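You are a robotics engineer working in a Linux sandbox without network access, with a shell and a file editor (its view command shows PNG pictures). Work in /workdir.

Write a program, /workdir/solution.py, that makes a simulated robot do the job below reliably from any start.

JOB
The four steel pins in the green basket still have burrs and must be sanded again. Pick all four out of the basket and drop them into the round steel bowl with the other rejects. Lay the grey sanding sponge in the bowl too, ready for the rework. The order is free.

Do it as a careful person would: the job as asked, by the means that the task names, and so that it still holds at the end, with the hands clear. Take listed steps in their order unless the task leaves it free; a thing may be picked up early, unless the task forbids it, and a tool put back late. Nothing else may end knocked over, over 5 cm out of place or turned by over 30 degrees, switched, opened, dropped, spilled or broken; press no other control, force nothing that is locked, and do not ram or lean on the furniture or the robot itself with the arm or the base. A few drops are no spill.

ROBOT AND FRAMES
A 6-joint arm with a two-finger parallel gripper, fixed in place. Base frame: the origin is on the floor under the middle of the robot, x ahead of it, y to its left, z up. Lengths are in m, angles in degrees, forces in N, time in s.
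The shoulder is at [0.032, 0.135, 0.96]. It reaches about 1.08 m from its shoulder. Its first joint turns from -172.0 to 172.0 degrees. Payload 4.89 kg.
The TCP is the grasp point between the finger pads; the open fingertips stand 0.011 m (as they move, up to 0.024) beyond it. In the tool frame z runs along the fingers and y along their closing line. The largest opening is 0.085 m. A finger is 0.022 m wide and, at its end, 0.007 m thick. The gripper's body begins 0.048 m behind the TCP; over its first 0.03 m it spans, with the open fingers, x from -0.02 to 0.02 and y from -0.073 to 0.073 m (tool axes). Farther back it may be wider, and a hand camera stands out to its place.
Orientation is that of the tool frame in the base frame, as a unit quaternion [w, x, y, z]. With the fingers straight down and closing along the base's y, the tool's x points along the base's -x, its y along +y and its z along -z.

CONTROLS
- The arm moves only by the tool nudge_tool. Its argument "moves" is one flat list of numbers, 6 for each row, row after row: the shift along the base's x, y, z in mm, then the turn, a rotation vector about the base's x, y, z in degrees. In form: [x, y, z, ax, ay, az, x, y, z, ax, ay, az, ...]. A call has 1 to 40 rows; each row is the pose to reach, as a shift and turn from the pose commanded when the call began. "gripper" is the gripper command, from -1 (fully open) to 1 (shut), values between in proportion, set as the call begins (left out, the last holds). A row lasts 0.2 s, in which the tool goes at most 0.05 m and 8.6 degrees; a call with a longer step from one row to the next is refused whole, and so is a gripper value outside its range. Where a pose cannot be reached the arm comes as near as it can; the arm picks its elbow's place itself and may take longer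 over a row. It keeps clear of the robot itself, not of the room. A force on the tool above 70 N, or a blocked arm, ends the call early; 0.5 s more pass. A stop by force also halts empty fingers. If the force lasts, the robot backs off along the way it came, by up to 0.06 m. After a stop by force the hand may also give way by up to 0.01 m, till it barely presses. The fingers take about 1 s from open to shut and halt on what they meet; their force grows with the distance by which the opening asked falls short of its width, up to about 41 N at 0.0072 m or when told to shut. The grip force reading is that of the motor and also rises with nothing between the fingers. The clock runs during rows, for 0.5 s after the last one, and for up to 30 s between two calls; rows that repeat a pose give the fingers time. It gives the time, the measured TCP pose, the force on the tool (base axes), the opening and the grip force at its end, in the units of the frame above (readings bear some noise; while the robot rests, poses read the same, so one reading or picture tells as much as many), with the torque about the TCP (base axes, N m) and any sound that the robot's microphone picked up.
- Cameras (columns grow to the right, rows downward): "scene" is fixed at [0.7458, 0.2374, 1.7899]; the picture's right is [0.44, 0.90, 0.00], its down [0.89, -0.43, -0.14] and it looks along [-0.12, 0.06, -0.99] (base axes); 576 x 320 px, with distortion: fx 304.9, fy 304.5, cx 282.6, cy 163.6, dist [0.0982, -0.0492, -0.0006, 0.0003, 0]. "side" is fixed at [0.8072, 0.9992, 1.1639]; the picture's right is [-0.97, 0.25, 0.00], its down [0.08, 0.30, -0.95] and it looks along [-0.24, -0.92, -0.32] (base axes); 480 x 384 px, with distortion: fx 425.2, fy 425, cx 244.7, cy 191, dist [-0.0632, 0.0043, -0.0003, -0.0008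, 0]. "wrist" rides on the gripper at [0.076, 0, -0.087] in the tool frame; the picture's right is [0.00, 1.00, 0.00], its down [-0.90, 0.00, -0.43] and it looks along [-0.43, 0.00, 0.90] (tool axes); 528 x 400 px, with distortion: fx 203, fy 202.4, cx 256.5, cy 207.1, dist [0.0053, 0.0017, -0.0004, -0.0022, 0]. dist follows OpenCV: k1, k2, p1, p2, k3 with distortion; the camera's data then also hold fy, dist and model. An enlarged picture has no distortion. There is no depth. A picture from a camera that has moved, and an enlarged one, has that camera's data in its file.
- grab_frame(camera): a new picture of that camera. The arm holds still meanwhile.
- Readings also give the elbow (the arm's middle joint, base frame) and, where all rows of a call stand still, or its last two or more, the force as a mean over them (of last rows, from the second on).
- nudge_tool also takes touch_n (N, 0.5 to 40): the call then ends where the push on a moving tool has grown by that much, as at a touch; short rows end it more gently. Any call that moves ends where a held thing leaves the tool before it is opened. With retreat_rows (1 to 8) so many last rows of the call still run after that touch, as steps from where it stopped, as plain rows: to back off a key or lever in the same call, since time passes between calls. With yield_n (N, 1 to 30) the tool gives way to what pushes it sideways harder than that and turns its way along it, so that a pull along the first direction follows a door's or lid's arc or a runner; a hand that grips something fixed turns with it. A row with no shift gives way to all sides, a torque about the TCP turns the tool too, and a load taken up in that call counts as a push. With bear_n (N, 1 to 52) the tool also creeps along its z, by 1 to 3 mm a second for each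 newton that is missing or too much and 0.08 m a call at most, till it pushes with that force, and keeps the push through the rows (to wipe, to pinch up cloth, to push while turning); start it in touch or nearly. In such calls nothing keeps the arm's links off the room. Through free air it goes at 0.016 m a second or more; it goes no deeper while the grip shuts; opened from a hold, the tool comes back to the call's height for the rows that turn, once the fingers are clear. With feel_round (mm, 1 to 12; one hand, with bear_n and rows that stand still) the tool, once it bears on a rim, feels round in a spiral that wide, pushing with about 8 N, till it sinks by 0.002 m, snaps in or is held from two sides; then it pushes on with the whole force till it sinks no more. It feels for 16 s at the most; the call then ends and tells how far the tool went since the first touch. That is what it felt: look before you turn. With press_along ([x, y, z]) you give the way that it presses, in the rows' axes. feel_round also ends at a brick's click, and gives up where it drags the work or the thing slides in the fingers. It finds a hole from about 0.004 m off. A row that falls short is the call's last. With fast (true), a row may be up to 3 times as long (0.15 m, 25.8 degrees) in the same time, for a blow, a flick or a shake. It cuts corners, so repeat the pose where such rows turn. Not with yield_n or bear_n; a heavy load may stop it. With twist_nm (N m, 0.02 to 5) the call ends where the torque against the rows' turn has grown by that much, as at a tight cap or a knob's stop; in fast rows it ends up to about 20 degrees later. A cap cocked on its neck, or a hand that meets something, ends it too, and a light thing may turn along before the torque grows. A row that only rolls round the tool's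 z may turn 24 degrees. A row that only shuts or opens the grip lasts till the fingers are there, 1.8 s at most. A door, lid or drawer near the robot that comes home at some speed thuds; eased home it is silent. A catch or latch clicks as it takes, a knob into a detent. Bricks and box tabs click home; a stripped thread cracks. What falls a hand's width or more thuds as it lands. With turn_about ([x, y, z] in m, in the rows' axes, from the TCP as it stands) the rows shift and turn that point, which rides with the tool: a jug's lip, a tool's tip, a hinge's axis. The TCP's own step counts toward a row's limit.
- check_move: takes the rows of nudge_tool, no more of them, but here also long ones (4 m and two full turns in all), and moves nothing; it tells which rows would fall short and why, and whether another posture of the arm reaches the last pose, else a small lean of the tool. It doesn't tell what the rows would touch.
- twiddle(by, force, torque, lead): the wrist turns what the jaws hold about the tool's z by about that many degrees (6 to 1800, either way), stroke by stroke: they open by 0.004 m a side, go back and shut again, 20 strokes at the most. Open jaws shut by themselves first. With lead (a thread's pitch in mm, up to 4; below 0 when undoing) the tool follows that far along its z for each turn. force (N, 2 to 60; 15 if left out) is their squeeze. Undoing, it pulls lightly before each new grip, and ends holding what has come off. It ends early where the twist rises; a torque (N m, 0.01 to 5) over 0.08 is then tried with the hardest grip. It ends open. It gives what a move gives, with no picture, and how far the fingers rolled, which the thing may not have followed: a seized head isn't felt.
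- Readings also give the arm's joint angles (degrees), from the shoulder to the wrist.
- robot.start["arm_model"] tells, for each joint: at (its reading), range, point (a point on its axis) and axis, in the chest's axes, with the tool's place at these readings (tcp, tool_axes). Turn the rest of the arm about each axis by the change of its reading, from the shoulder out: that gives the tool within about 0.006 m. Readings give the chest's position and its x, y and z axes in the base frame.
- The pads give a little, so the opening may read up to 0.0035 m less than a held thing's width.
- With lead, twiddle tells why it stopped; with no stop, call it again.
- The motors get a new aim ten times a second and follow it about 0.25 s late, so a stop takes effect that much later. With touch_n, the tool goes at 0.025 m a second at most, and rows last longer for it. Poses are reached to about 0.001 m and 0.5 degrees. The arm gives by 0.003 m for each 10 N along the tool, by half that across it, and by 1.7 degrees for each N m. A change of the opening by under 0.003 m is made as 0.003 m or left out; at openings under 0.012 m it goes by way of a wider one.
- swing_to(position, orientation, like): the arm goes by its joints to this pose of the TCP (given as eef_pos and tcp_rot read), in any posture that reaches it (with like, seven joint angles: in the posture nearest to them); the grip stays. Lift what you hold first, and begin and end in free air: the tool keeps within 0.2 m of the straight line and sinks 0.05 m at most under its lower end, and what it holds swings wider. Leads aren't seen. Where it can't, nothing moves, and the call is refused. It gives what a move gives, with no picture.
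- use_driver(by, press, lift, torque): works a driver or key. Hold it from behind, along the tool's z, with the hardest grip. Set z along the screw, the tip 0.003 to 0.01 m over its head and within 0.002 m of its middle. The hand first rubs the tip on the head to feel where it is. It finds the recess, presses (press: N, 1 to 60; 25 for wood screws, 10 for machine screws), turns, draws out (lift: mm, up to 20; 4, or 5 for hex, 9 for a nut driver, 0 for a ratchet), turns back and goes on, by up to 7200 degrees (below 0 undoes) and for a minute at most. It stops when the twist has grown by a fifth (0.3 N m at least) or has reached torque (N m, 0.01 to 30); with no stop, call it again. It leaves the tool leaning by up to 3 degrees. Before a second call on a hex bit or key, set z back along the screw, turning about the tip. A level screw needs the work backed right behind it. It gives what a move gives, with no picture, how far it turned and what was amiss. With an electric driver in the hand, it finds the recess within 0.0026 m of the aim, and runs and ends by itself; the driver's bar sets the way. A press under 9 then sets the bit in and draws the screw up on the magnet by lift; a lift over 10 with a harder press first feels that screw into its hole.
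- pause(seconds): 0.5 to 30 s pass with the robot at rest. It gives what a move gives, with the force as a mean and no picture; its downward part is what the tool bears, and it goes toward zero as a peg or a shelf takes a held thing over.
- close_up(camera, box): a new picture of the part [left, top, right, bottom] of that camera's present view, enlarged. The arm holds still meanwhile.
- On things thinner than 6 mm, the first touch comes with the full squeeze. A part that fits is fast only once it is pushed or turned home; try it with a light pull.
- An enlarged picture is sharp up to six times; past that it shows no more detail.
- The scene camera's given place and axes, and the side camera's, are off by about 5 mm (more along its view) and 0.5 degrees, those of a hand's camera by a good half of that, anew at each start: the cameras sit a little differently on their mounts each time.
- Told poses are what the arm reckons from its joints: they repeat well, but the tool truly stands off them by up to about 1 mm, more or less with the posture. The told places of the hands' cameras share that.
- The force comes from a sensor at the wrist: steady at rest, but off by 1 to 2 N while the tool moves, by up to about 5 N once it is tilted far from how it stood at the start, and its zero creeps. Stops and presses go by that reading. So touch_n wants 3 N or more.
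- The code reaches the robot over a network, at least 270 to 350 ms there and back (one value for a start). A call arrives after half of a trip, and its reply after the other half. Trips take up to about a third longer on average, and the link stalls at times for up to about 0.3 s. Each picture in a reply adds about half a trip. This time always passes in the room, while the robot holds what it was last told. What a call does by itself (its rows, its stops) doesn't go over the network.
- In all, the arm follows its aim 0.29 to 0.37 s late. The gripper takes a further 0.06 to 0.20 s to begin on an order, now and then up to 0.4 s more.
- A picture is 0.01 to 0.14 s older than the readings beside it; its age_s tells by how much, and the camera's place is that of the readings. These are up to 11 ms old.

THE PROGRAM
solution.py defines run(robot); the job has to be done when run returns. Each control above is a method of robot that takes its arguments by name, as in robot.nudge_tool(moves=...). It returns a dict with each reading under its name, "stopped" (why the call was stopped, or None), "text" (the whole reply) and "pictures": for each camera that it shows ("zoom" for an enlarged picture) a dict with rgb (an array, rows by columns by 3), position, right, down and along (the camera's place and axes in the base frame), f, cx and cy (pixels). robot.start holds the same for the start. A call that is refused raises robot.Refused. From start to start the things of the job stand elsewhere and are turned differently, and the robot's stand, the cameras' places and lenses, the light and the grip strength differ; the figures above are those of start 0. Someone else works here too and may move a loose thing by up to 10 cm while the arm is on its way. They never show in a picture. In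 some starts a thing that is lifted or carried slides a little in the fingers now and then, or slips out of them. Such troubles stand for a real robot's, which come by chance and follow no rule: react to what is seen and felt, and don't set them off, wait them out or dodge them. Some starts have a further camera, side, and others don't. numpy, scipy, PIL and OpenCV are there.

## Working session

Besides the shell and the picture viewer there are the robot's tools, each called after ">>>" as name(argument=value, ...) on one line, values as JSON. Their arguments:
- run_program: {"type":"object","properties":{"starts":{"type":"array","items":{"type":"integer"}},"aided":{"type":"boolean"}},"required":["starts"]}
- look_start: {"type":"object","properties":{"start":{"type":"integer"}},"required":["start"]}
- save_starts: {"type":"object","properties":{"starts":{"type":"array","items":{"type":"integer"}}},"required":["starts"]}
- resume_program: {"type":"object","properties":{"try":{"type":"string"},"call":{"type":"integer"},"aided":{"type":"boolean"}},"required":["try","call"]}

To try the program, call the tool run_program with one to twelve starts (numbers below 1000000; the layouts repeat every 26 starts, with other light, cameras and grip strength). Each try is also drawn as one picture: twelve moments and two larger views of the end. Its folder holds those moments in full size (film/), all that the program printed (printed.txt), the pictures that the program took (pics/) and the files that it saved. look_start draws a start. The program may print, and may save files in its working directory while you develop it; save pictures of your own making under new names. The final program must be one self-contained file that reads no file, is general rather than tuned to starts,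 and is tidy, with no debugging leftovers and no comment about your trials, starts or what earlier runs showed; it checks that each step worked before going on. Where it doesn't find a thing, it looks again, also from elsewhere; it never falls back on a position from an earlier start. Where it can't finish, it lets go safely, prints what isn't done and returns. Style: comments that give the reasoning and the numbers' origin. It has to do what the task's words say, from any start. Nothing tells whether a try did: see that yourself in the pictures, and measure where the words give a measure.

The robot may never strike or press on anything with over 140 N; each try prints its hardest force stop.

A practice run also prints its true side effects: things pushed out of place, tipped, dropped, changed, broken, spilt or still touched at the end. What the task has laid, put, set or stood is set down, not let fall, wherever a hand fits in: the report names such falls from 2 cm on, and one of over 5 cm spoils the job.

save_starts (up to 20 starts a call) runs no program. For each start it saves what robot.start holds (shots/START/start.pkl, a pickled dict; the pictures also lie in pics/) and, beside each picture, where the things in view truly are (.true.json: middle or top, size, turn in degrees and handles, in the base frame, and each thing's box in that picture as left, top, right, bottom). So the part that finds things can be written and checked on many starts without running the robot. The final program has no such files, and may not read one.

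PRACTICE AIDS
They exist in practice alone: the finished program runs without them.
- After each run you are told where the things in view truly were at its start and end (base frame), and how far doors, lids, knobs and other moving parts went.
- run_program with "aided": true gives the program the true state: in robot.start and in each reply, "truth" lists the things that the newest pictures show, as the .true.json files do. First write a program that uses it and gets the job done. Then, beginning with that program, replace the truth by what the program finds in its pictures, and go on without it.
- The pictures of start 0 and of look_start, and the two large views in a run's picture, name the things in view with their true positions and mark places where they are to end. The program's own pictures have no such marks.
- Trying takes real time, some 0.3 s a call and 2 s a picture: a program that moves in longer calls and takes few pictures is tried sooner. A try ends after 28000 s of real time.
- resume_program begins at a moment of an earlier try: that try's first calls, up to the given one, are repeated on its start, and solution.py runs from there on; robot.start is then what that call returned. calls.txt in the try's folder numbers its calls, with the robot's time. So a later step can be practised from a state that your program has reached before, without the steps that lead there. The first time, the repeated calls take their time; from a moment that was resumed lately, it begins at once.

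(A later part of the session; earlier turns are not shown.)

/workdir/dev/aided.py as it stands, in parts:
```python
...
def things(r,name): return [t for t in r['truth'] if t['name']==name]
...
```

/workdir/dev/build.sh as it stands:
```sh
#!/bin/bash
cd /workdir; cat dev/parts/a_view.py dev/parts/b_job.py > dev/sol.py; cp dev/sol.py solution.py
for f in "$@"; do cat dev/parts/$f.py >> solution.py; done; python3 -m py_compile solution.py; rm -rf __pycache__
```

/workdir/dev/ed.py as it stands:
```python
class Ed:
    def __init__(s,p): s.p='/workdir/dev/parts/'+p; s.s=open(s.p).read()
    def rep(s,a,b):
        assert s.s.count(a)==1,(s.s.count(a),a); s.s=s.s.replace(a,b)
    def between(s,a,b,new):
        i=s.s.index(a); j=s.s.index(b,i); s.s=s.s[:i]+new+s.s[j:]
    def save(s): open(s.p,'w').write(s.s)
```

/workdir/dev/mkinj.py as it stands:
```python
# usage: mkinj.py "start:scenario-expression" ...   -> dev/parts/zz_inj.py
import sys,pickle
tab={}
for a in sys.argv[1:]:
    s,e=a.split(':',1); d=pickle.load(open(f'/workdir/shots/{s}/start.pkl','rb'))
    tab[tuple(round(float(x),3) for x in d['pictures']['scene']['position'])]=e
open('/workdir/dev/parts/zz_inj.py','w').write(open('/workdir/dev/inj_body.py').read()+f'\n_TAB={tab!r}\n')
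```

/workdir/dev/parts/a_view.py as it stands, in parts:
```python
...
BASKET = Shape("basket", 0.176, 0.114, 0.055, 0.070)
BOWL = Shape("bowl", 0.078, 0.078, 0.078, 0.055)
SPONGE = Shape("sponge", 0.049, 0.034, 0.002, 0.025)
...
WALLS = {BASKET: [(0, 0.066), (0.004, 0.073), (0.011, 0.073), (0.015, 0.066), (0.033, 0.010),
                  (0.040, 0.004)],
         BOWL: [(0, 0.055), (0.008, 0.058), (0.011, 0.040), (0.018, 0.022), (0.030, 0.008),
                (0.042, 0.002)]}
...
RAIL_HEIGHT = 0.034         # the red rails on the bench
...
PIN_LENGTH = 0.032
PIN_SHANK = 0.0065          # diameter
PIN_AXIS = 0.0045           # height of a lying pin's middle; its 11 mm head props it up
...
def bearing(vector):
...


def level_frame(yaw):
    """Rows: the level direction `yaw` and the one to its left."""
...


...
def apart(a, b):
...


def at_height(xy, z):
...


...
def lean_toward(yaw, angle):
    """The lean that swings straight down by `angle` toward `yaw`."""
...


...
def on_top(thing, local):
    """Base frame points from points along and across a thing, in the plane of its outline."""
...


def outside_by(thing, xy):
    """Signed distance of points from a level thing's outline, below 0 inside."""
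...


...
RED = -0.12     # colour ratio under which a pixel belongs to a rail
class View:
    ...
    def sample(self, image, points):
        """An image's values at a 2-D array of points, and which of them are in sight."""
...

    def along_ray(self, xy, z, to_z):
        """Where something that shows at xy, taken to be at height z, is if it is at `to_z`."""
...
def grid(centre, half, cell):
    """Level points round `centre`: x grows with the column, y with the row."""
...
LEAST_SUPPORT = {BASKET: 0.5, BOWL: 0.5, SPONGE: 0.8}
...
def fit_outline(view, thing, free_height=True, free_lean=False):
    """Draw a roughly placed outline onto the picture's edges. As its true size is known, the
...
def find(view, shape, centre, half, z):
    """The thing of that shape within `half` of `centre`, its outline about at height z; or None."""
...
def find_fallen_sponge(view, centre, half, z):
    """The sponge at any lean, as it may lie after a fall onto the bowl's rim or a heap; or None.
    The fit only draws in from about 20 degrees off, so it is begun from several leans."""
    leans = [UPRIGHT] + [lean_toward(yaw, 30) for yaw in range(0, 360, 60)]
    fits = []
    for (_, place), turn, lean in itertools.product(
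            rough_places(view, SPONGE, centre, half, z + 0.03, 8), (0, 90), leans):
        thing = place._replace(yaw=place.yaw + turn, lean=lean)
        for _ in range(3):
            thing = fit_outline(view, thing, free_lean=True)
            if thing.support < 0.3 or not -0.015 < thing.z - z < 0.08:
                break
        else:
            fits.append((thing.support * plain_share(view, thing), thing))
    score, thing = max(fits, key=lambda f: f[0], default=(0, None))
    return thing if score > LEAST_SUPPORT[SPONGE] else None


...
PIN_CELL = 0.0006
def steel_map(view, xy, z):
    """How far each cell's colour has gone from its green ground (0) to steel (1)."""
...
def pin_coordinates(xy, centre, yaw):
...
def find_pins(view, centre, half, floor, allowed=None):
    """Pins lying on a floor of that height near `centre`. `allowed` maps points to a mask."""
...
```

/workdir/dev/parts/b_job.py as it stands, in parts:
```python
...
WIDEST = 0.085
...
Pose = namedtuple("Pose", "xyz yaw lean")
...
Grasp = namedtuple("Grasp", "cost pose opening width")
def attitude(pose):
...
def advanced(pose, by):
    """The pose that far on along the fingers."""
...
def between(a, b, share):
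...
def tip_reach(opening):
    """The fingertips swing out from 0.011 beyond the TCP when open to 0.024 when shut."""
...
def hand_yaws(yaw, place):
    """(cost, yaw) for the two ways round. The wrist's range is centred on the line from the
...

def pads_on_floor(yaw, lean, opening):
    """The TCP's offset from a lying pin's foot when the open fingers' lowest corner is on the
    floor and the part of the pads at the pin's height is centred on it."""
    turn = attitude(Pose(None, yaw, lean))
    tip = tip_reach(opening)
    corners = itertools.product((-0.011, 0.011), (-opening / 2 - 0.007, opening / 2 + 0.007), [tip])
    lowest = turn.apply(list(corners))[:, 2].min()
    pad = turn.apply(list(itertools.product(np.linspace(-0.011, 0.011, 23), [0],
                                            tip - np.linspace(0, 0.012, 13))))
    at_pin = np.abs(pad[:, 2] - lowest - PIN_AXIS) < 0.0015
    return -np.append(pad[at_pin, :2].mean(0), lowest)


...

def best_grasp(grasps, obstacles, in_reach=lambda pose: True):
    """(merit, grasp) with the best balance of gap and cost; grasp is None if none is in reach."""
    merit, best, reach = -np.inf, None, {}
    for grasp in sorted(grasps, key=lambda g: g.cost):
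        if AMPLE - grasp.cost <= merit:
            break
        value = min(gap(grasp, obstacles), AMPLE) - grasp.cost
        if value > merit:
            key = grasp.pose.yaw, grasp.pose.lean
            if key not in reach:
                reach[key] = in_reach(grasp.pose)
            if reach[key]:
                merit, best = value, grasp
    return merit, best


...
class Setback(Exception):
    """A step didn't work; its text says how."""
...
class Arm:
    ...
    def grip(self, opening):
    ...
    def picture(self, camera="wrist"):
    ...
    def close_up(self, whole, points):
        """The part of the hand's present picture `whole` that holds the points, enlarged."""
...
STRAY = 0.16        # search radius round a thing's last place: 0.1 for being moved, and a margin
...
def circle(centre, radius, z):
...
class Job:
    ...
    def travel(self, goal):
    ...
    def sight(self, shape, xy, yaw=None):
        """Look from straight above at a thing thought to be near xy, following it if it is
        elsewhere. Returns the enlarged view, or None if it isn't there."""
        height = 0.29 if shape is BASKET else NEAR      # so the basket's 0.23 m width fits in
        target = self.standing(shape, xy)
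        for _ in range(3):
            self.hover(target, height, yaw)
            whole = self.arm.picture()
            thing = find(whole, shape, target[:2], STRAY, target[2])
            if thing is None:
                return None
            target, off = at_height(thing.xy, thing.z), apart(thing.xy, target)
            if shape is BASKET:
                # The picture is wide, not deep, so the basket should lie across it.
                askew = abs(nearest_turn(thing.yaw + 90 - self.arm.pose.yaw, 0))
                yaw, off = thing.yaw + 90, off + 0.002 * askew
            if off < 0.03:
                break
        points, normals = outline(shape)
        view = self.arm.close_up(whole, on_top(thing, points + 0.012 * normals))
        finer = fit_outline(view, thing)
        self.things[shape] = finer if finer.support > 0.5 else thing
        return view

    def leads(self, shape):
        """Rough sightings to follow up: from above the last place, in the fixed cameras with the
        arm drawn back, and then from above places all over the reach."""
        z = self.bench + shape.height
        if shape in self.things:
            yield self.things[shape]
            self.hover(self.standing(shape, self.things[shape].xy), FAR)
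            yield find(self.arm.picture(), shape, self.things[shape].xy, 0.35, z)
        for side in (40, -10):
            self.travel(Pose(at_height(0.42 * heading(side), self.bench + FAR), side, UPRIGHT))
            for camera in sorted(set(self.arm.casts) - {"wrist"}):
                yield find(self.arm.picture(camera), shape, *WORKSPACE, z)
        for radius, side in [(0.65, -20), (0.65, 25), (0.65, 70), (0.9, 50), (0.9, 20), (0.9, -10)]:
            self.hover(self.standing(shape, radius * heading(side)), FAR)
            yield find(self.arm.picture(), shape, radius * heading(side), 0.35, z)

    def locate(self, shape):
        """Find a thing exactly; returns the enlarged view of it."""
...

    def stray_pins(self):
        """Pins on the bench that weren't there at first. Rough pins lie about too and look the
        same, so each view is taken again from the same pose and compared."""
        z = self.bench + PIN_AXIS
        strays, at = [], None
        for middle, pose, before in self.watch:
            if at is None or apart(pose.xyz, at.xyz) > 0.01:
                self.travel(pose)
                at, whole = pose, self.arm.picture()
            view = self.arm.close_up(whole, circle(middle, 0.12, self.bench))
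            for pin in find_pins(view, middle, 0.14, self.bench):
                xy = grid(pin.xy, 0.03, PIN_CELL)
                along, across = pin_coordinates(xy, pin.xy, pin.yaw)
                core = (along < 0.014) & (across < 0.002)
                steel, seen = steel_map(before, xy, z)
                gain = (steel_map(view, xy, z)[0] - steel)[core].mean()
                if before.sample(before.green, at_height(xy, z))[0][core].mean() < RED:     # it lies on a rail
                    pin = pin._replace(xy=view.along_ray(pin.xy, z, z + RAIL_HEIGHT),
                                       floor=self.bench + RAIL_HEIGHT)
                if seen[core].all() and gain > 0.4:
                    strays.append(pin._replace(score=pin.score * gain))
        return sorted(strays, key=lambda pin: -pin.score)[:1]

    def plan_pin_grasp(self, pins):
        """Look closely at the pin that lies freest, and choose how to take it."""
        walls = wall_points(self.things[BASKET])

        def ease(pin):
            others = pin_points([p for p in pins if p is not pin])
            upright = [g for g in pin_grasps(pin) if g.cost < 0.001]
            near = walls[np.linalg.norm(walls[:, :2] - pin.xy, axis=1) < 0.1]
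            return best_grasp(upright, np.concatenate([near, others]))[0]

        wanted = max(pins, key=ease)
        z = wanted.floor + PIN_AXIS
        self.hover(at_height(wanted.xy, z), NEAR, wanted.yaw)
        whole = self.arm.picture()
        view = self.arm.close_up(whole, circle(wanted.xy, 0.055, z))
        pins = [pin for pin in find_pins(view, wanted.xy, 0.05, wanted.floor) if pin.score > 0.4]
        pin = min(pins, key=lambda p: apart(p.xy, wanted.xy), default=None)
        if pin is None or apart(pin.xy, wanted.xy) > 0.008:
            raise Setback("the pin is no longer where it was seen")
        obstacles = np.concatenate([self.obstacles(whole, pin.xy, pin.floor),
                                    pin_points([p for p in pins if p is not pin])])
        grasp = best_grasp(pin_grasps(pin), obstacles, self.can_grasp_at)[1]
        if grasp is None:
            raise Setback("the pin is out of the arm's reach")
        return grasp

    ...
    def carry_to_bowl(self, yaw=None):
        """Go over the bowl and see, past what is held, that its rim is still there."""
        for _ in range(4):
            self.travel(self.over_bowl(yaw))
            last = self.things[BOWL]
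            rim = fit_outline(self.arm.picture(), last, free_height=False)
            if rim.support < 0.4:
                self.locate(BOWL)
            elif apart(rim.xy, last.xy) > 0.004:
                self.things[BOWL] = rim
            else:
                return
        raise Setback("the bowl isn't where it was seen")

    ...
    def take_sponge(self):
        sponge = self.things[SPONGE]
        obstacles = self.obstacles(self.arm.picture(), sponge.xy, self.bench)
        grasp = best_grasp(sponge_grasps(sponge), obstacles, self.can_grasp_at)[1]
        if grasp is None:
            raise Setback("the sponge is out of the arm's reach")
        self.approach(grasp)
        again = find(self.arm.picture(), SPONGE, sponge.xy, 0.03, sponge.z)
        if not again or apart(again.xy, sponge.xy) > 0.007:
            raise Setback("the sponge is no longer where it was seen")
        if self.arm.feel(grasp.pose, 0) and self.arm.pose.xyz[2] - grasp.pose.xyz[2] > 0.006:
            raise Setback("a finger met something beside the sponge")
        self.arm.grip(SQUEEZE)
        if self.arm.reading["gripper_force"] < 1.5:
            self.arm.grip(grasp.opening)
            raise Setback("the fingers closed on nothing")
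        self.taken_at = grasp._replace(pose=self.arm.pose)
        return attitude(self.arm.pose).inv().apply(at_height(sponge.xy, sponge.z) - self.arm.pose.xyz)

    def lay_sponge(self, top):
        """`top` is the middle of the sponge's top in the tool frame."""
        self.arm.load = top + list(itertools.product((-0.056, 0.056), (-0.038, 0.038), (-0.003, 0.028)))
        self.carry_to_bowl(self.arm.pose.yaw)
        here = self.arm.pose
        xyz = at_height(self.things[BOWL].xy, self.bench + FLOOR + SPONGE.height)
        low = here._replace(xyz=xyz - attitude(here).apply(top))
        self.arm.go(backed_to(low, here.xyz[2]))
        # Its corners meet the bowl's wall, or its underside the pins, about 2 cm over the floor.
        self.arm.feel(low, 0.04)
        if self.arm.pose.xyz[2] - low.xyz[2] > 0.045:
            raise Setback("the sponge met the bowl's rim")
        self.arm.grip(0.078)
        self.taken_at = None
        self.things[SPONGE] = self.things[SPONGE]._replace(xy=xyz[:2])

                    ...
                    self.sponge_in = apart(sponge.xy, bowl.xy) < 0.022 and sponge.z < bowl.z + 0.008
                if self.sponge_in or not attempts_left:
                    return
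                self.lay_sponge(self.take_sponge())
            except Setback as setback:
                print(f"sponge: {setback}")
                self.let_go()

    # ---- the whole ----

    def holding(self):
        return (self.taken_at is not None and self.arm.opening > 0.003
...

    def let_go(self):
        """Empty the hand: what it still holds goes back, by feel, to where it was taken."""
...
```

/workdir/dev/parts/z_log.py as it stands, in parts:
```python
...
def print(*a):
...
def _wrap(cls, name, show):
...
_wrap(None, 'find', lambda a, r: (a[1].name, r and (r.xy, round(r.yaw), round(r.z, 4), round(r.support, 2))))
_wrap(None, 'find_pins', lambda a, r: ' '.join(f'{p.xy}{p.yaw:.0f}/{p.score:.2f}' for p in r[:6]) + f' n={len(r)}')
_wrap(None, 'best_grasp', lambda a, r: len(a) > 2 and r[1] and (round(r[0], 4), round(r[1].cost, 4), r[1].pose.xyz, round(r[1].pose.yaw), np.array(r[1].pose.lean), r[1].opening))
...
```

```bash
cd /workdir; python3 - <<'EOF'
import sys; sys.path.insert(0,'dev')
from ed import Ed
e=Ed('a_view.py')
e.rep("    return thing if score > LEAST_SUPPORT[SPONGE] else None","    return thing if score > 0.72 else None      # a side that shows blurs one of the four edges")
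e.save()
e=Ed('b_job.py')
e.rep('''            thing = find(whole, shape, target[:2], STRAY, target[2])
            if thing is None:''','''            thing = find(whole, shape, target[:2], STRAY, target[2])
            if thing is None and shape is SPONGE:
                thing = find_fallen_sponge(whole, target[:2], STRAY, self.bench + shape.height)
            if thing is None:''')
e.rep('''    def leads(self, shape):''','''    def still_there(self, shape, within):
        """Whether what the hand's camera now sees of a thing's outline is in its last place."""
        last = self.things[shape]
        seen = fit_outline(self.arm.picture(), last, free_height=False)
        return seen.support > 0.4 and apart(seen.xy, last.xy) < within

    def leads(self, shape):''')
e.between("            last = self.things[BOWL]\n            rim = fit_outline","        raise Setback(\"the bowl isn't",'''            if self.still_there(BOWL, 0.005):
                return
            self.locate(BOWL)
''')
e.rep('''        again = find(self.arm.picture(), SPONGE, sponge.xy, 0.03, sponge.z)
        if not again or apart(again.xy, sponge.xy) > 0.007:
''','''        if not self.still_there(SPONGE, 0.008):     # the play between it and the open fingers
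''')
e.between("def pads_on_floor(","def best_grasp(",'''def pads_on_floor(yaw, lean, opening, height):
    """The TCP's offset from a spot on the floor when the open fingers' lowest corner is on the
    floor and the part of the pads at that height over it is centred on the spot."""
    turn = attitude(Pose(None, yaw, lean))
    tip, outer = tip_reach(opening), opening / 2 + 0.007
    lowest = turn.apply(list(itertools.product((-0.011, 0.011), (-outer, outer), [tip])))[:, 2].min()
    pad = turn.apply(list(itertools.product(np.linspace(-0.011, 0.011, 23), [0],
                                            tip - np.linspace(0, 0.012, 13))))
    at_pin = np.abs(pad[:, 2] - lowest - height) <= 0.002
    return -np.append(pad[at_pin, :2].mean(0), lowest)


def pin_grasps(pin):
    """Ways to take a pin. Across the shank with the hand upright is surest. Beside a wall the
    hand must lean away, or take the pin by its ends, whose round tip easily escapes. It leans
    about the closing line, which keeps both fingertips on the floor; the small outward lean
    just adds reach."""
    ways = ((0.0, 0, PIN_SHANK, (0.019, 0.014), PIN_AXIS, (0, 15, -15, 30, -30, 45, -45)),
            (0.004, 90, PIN_LENGTH, (0.044, 0.039), 0.001, (0, 15, -15)))
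    slides = (0, 0.002, -0.002, 0.004, -0.004, 0.008, -0.008)
    for way_cost, turn, width, openings, height, angles in ways:
        for (yaw_cost, yaw), opening in itertools.product(hand_yaws(pin.yaw + turn, pin.xy), openings):
            leans = [(abs(angle) * 7e-5, lean_toward(yaw, angle)) for angle in angles]
            play = (opening - width) / 2 - 0.003
            for lean_cost, lean in leans + [(0.003, lean_toward(bearing(pin.xy), 7))]:
                xyz = at_height(pin.xy, pin.floor) + pads_on_floor(yaw, lean, opening, height)
                # Leaning pads meet the pin with a corner only, which must not miss its ends.
                for shift in itertools.product((0,) if turn and any(lean) else slides, (0, play, -play)):
                    cost = (way_cost + yaw_cost + lean_cost + 0.15 * (openings[0] - opening)
                            + 0.25 * np.abs(shift).sum())
                    pose = Pose(xyz + at_height(shift @ level_frame(yaw), 0), yaw, lean)
                    yield Grasp(cost, pose, opening, width)


def sponge_grasps(sponge):
    """Ways to take the sponge. Only its width fits the hand. With the TCP 2 mm over its top the
    pads end 8 mm over its underside, clear of whatever it will be laid on. The hand leans with
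    a leaning sponge, but by 30 degrees at most, so that the wrist stays over the clutter."""
    own_lean = np.array(sponge.lean) * 30 / max(np.hypot(*sponge.lean), 30)
    for (yaw_cost, yaw), share, outward, opening, along, across, up in itertools.product(
            hand_yaws(sponge.yaw, sponge.xy), (1, 0.5), (0, 6, 12), (WIDEST, 0.078),
            (0, 0.01, -0.01, 0.02, -0.02), (0, 0.003, -0.003), (0, 0.005)):
        cost = (yaw_cost + 0.005 * (1 - share) + 2e-4 * outward
                + 0.1 * (WIDEST - opening + abs(along)) + 0.3 * (abs(across) + up))
        lean = tuple(share * own_lean + lean_toward(bearing(sponge.xy), outward))
        pose = advanced(Pose(on_top(sponge, np.array([along, across])), yaw, lean), -0.002 - up)
        yield Grasp(cost, pose, opening, 2 * SPONGE.half_width)


''')
e.between("    def stray_pins(self):","    def plan_pin_grasp",'''    def stray_pins(self):
        """The clearest pin outside basket and bowl that wasn't there at first. Rough pins lie
        about too and look the same, so each view is taken again from its pose and compared."""
        z = self.bench + PIN_AXIS
        strays, at = [], None
        for middle, pose, before in self.watch:
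            if at is None or apart(pose.xyz, at.xyz) > 0.01:
                self.travel(pose)
                at, whole = pose, self.arm.picture()
            view = self.arm.close_up(whole, circle(middle, 0.12, self.bench))
            for pin in find_pins(view, middle, 0.14, self.bench):
                xy = grid(pin.xy, 0.03, PIN_CELL)
                along, across = pin_coordinates(xy, pin.xy, pin.yaw)
                core = (along < 0.014) & (across < 0.002)
                steel, seen = steel_map(before, xy, z)
                gain = (steel_map(view, xy, z)[0] - steel)[core].mean()
                on_red = before.sample(before.green, at_height(xy, z))[0][core].mean() < RED
                if seen[core].all() and gain > 0.4:
                    strays += self.place_stray(pin._replace(score=pin.score * gain), view, on_red)
        return sorted(strays, key=lambda pin: -pin.score)[:1]

    def place_stray(self, pin, view, on_red):
        """Follow the line of sight to what the pin lies on: a list of it, empty if that is the bowl."""
        def lifted(height):
            xy = view.along_ray(pin.xy, self.bench + PIN_AXIS, self.bench + PIN_AXIS + height)
            return pin._replace(xy=xy, floor=self.bench + height)

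        if outside_by(self.things[BOWL], lifted(BOWL.height).xy) < 0:
            return []
        on_rim = lifted(max(height for _, height in WALLS[BASKET]))
        if outside_by(self.things[BASKET], on_rim.xy) < 0:
            return [on_rim]
        return [lifted(RAIL_HEIGHT) if on_red else pin]

''')
e.between("        self.arm.grip(0.078)\n","    # ---- the whole",'''        self.arm.grip(0.078)        # frees it, and still fits inside the bowl
        self.taken_at = None

    def sponge_lies_in_bowl(self):
        self.locate(SPONGE)
        sponge, bowl = self.things[SPONGE], self.things[BOWL]
        if apart(sponge.xy, bowl.xy) < 0.1:
            bowl = find(self.arm.picture(), BOWL, bowl.xy, STRAY, bowl.z) or bowl
        # Farther off the middle, or higher, it would be hanging on the rim.
        return apart(sponge.xy, bowl.xy) < 0.022 and sponge.z < bowl.z + 0.008

    def move_sponge(self):
        for attempts_left in range(6, -1, -1):
            top = None
            try:
                self.sponge_in = self.sponge_lies_in_bowl()
                if self.sponge_in or not attempts_left:
                    return
                top = self.take_sponge()
                self.lay_sponge(top)
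            except Setback as setback:
                print(f"sponge: {setback}")
                self.let_go()
            if top is not None:     # laid, put back or lost, it is now about under the hand
                self.things[SPONGE] = self.things[SPONGE]._replace(xy=self.arm.pose.xyz[:2])

''')
e.save()
e=Ed('z_log.py')
e.rep("_wrap(None, 'find_pins', lambda a, r: ' '.join(f'{p.xy}{p.yaw:.0f}/{p.score:.2f}' for p in r[:6]) + f' n={len(r)}')","_wrap(None, 'find_pins', lambda a, r: ' '.join(f'{p.xy}{p.yaw:.0f}/{p.score:.2f}' for p in r[:4]) + f' n={len(r)}')\n_wrap(None, 'find_fallen_sponge', lambda a, r: r and (r.xy, round(r.yaw), round(r.z, 4), round(r.support, 2), np.round(r.lean)))\n_wrap(Job, 'stray_pins', lambda a, r: r)\n_wrap(Job, 'still_there', lambda a, r: r)\n_wrap(Job, 'sponge_lies_in_bowl', lambda a, r: (r, a[0].things[SPONGE][1:]))")
e.save()
EOF
python3 dev/mkinj.py "2:slip('pin',3,0.45)" "4:slip('pin',1,0.68)" "8:slip('sponge',1,0.7)" "9:slip('sponge',1,0.82)" "10:slip('sponge',1,0.58)" && dev/build.sh z_log zz_inj
```

```text
(no output)
```

>>> run_program(starts=[2,4,8,9,10], aided=true)

```text
start 2: the program ran to its end; ended at 350 s after 217 calls; force stops 0; side effects: none; picture: runs/014_start2/film.png
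truly, at the start (base frame, m): finished pin middle [0.639, 0.484, 0.787], turned 53.0 degrees; steel bowl middle [0.689, 0.209, 0.809], turned -45.0 degrees; finished pin middle [0.639, 0.515, 0.787], turned -104.0 degrees; finished pin middle [0.597, 0.541, 0.787], turned 30.0 degrees; finished pin middle [0.612, 0.566, 0.787], turned -47.0 degrees; sanding sponge middle [0.868, 0.059, 0.793]; on-off key middle [0.261, 0.642, 0.817], slid to -0.0 (shut 0.0, open 0.002); tare key middle [0.231, 0.663, 0.817], slid to -0.0 (shut 0.0, open 0.002); green basket middle [0.62, 0.528, 0.817], turned -50.0 degrees; parts scale middle [0.251, 0.728, 0.802], turned -35.0 degrees
truly, at the end (base frame, m): finished pin middle [0.692, 0.217, 0.794], turned 12.0 degrees; steel bowl middle [0.689, 0.209, 0.809], turned -45.0 degrees; finished pin middle [0.702, 0.204, 0.795], turned 18.0 degrees; finished pin middle [0.685, 0.223, 0.793], turned 10.0 degrees; finished pin middle [0.692, 0.209, 0.794], turned 16.0 degrees; sanding sponge middle [0.69, 0.209, 0.814]; rough pin middle [0.771, 0.241, 0.784], turned -111.0 degrees; rough pin middle [0.808, 0.185, 0.784], turned 107.0 degrees; rough pin middle [0.823, 0.177, 0.788], turned -108.0 degrees; rough pin middle [0.823, 0.241, 0.784], turned 81.0 degrees; rough pin middle [0.83, 0.214, 0.784], turned 36.0 degrees; rough pin middle [0.833, 0.171, 0.784], turned -101.0 degrees; rough pin middle [0.834, 0.193, 0.784], turned 13.0 degrees; rough pin middle [0.839, 0.226, 0.793], turned 75.0 degrees; rough pin middle [0.846, 0.198, 0.795], turned -120.0 degrees; rough pin middle [0.841, 0.211, 0.784], turned 45.0 degrees
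truly, parts that move: on-off key slides from 0 (shut) to 2 (open) mm: -0 at the start, -0 to -0 on the way, -0 at the end; tare key slides from 0 (shut) to 2 (open) mm: -0 at the start, -0 to -0 on the way, -0 at the end
INJECTED: slip('pin',3,0.45)
solution.py:504: RuntimeWarning: Mean of empty slice.
  return -np.append(pad[at_pin, :2].mean(0), lowest)
  ret = um.true_divide(
pin: injected
done: the pins and the sponge are in the bowl

start 4: the program ran to its end; ended at 344 s after 222 calls; force stops 0; side effects: none; picture: runs/014_start4/film.png
truly, at the start (base frame, m): finished pin middle [0.674, 0.519, 0.787], turned 53.0 degrees; steel bowl middle [0.725, 0.244, 0.809], turned -45.0 degrees; finished pin middle [0.674, 0.55, 0.787], turned -104.0 degrees; finished pin middle [0.633, 0.576, 0.787], turned 30.0 degrees; finished pin middle [0.648, 0.601, 0.787], turned -47.0 degrees; sanding sponge middle [0.903, 0.094, 0.793]; rejected pin middle [0.713, 0.236, 0.788], turned -37.0 degrees; rejected pin middle [0.726, 0.243, 0.788], turned 140.0 degrees; rejected pin middle [0.735, 0.254, 0.788], turned -51.0 degrees; green basket middle [0.655, 0.564, 0.817], turned -51.0 degrees; rough pin middle [0.806, 0.276, 0.784], turned -111.0 degrees
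truly, at the end (base frame, m): finished pin middle [0.728, 0.227, 0.793], turned 60.0 degrees; steel bowl middle [0.725, 0.244, 0.809], turned -45.0 degrees; finished pin middle [0.717, 0.26, 0.791], turned -163.0 degrees; finished pin middle [0.727, 0.243, 0.801], turned -74.0 degrees; finished pin middle [0.725, 0.243, 0.795], turned 18.0 degrees; sanding sponge middle [0.726, 0.246, 0.818]; rough pin middle [0.806, 0.276, 0.784], turned -111.0 degrees; rough pin middle [0.843, 0.22, 0.784], turned 107.0 degrees; rough pin middle [0.859, 0.212, 0.788], turned -108.0 degrees; rough pin middle [0.868, 0.206, 0.784], turned -101.0 degrees; rough pin middle [0.865, 0.249, 0.784], turned 36.0 degrees; rough pin middle [0.859, 0.276, 0.784], turned 81.0 degrees; rough pin middle [0.87, 0.228, 0.784], turned 13.0 degrees; rough pin middle [0.874, 0.261, 0.793], turned 75.0 degrees; rough pin middle [0.882, 0.233, 0.795], turned -120.0 degrees; rough pin middle [0.877, 0.246, 0.784], turned 45.0 degrees
truly, parts that move: on-off key slides from 0 (shut) to 2 (open) mm: -0 at the start, -0 to -0 on the way, -0 at the end; tare key slides from 0 (shut) to 2 (open) mm: -0 at the start, -0 to -0 on the way, -0 at the end
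INJECTED: slip('pin',1,0.68)
solution.py:504: RuntimeWarning: Mean of empty slice.
  return -np.append(pad[at_pin, :2].mean(0), lowest)
  ret = um.true_divide(
pin: injected
done: the pins and the sponge are in the bowl

start 8: the program ran to its end; ended at 320 s after 201 calls; force stops 0; side effects: none; picture: runs/014_start8/film.png
truly, at the start (base frame, m): finished pin middle [0.71, 0.554, 0.787], turned 53.0 degrees; steel bowl middle [0.76, 0.279, 0.809], turned -45.0 degrees; finished pin middle [0.71, 0.586, 0.787], turned -104.0 degrees; finished pin middle [0.668, 0.612, 0.787], turned 30.0 degrees; finished pin middle [0.683, 0.637, 0.787], turned -47.0 degrees; sanding sponge middle [0.938, 0.129, 0.793]; rejected pin middle [0.748, 0.271, 0.788], turned -37.0 degrees; rejected pin middle [0.761, 0.278, 0.788], turned 140.0 degrees; rejected pin middle [0.77, 0.289, 0.788], turned -51.0 degrees
truly, at the end (base frame, m): finished pin middle [0.762, 0.283, 0.794], turned 28.0 degrees; steel bowl middle [0.76, 0.279, 0.809], turned -45.0 degrees; finished pin middle [0.768, 0.274, 0.795], turned -168.0 degrees; finished pin middle [0.754, 0.296, 0.792], turned 13.0 degrees; finished pin middle [0.755, 0.289, 0.794], turned 20.0 degrees; sanding sponge middle [0.76, 0.279, 0.813]; rough pin middle [0.842, 0.312, 0.784], turned -111.0 degrees; rough pin middle [0.878, 0.255, 0.784], turned 107.0 degrees; rough pin middle [0.894, 0.248, 0.788], turned -108.0 degrees
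truly, parts that move: on-off key slides from 0 (shut) to 2 (open) mm: -0 at the start, -0 to -0 on the way, -0 at the end
INJECTED: slip('sponge',1,0.7)
solution.py:504: RuntimeWarning: Mean of empty slice.
  return -np.append(pad[at_pin, :2].mean(0), lowest)
  ret = um.true_divide(
sponge: injected
done: the pins and the sponge are in the bowl

start 9: the program ran to its end; ended at 587 s after 363 calls; force stops 0; side effects: none; picture: runs/014_start9/film.png
truly, at the start (base frame, m): finished pin middle [0.674, 0.519, 0.787], turned 53.0 degrees; steel bowl middle [0.725, 0.244, 0.809], turned -45.0 degrees; finished pin middle [0.674, 0.551, 0.787], turned -104.0 degrees; finished pin middle [0.633, 0.576, 0.787], turned 30.0 degrees; finished pin middle [0.648, 0.602, 0.787], turned -47.0 degrees; sanding sponge middle [0.903, 0.094, 0.793]; rejected pin middle [0.713, 0.236, 0.788], turned -37.0 degrees
truly, at the end (base frame, m): finished pin middle [0.721, 0.22, 0.788], turned 26.0 degrees; steel bowl middle [0.725, 0.244, 0.809], turned -45.0 degrees; finished pin middle [0.729, 0.248, 0.794], turned -158.0 degrees; finished pin middle [0.719, 0.258, 0.793], turned 13.0 degrees; finished pin middle [0.729, 0.214, 0.788], turned 33.0 degrees; sanding sponge middle [0.729, 0.218, 0.827]
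truly, parts that move: on-off key slides from 0 (shut) to 2 (open) mm: -0 at the start, -0 to -0 on the way, -0 at the end; tare key slides from 0 (shut) to 2 (open) mm: -0 at the start, -0 to -0 on the way, -0 at the end
INJECTED: slip('sponge',1,0.82)
solution.py:504: RuntimeWarning: Mean of empty slice.
  return -np.append(pad[at_pin, :2].mean(0), lowest)
  ret = um.true_divide(
sponge: injected
sponge: the sponge wasn't found
sponge: the sponge wasn't found
sponge: the sponge wasn't found
sponge: the sponge wasn't found
sponge: the sponge wasn't found
sponge: the sponge wasn't found
not done: the sponge isn't in the bowl

start 10: the program ran to its end; ended at 628 s after 362 calls; force stops 0; side effects: none; picture: runs/014_start10/film.png
truly, at the start (base frame, m): finished pin middle [0.674, 0.448, 0.787], turned 53.0 degrees; steel bowl middle [0.725, 0.173, 0.809], turned -45.0 degrees; finished pin middle [0.674, 0.48, 0.787], turned -104.0 degrees; finished pin middle [0.633, 0.506, 0.787], turned 30.0 degrees; finished pin middle [0.648, 0.531, 0.787], turned -47.0 degrees; sanding sponge middle [0.903, 0.023, 0.793]; on-off key middle [0.297, 0.606, 0.817], slid to -0.0 (shut 0.0, open 0.002); tare key middle [0.267, 0.627, 0.817], slid to -0.0 (shut 0.0, open 0.002); parts scale middle [0.286, 0.692, 0.802], turned -35.0 degrees; green basket middle [0.655, 0.493, 0.817], turned -51.0 degrees
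truly, at the end (base frame, m): finished pin middle [0.723, 0.174, 0.795], turned 18.0 degrees; steel bowl middle [0.725, 0.173, 0.809], turned -45.0 degrees; finished pin middle [0.721, 0.189, 0.792], turned -166.0 degrees; finished pin middle [0.727, 0.143, 0.788], turned 42.0 degrees; finished pin middle [0.722, 0.182, 0.794], turned 10.0 degrees; sanding sponge middle [0.813, 0.108, 0.817]; rejected pin middle [0.712, 0.165, 0.788], turned -36.0 degrees; rejected pin middle [0.727, 0.173, 0.788], turned 141.0 degrees
truly, parts that move: on-off key slides from 0 (shut) to 2 (open) mm: -0 at the start, -0 to -0 on the way, -0 at the end; tare key slides from 0 (shut) to 2 (open) mm: -0 at the start, -0 to -0 on the way, -0 at the end
INJECTED: slip('sponge',1,0.58)
solution.py:504: RuntimeWarning: Mean of empty slice.
  return -np.append(pad[at_pin, :2].mean(0), lowest)
  ret = um.true_divide(
sponge: injected
sponge: the sponge wasn't found
sponge: the sponge wasn't found
sponge: the sponge wasn't found
sponge: the sponge wasn't found
sponge: the sponge wasn't found
sponge: the sponge wasn't found
not done: the sponge isn't in the bowl
```

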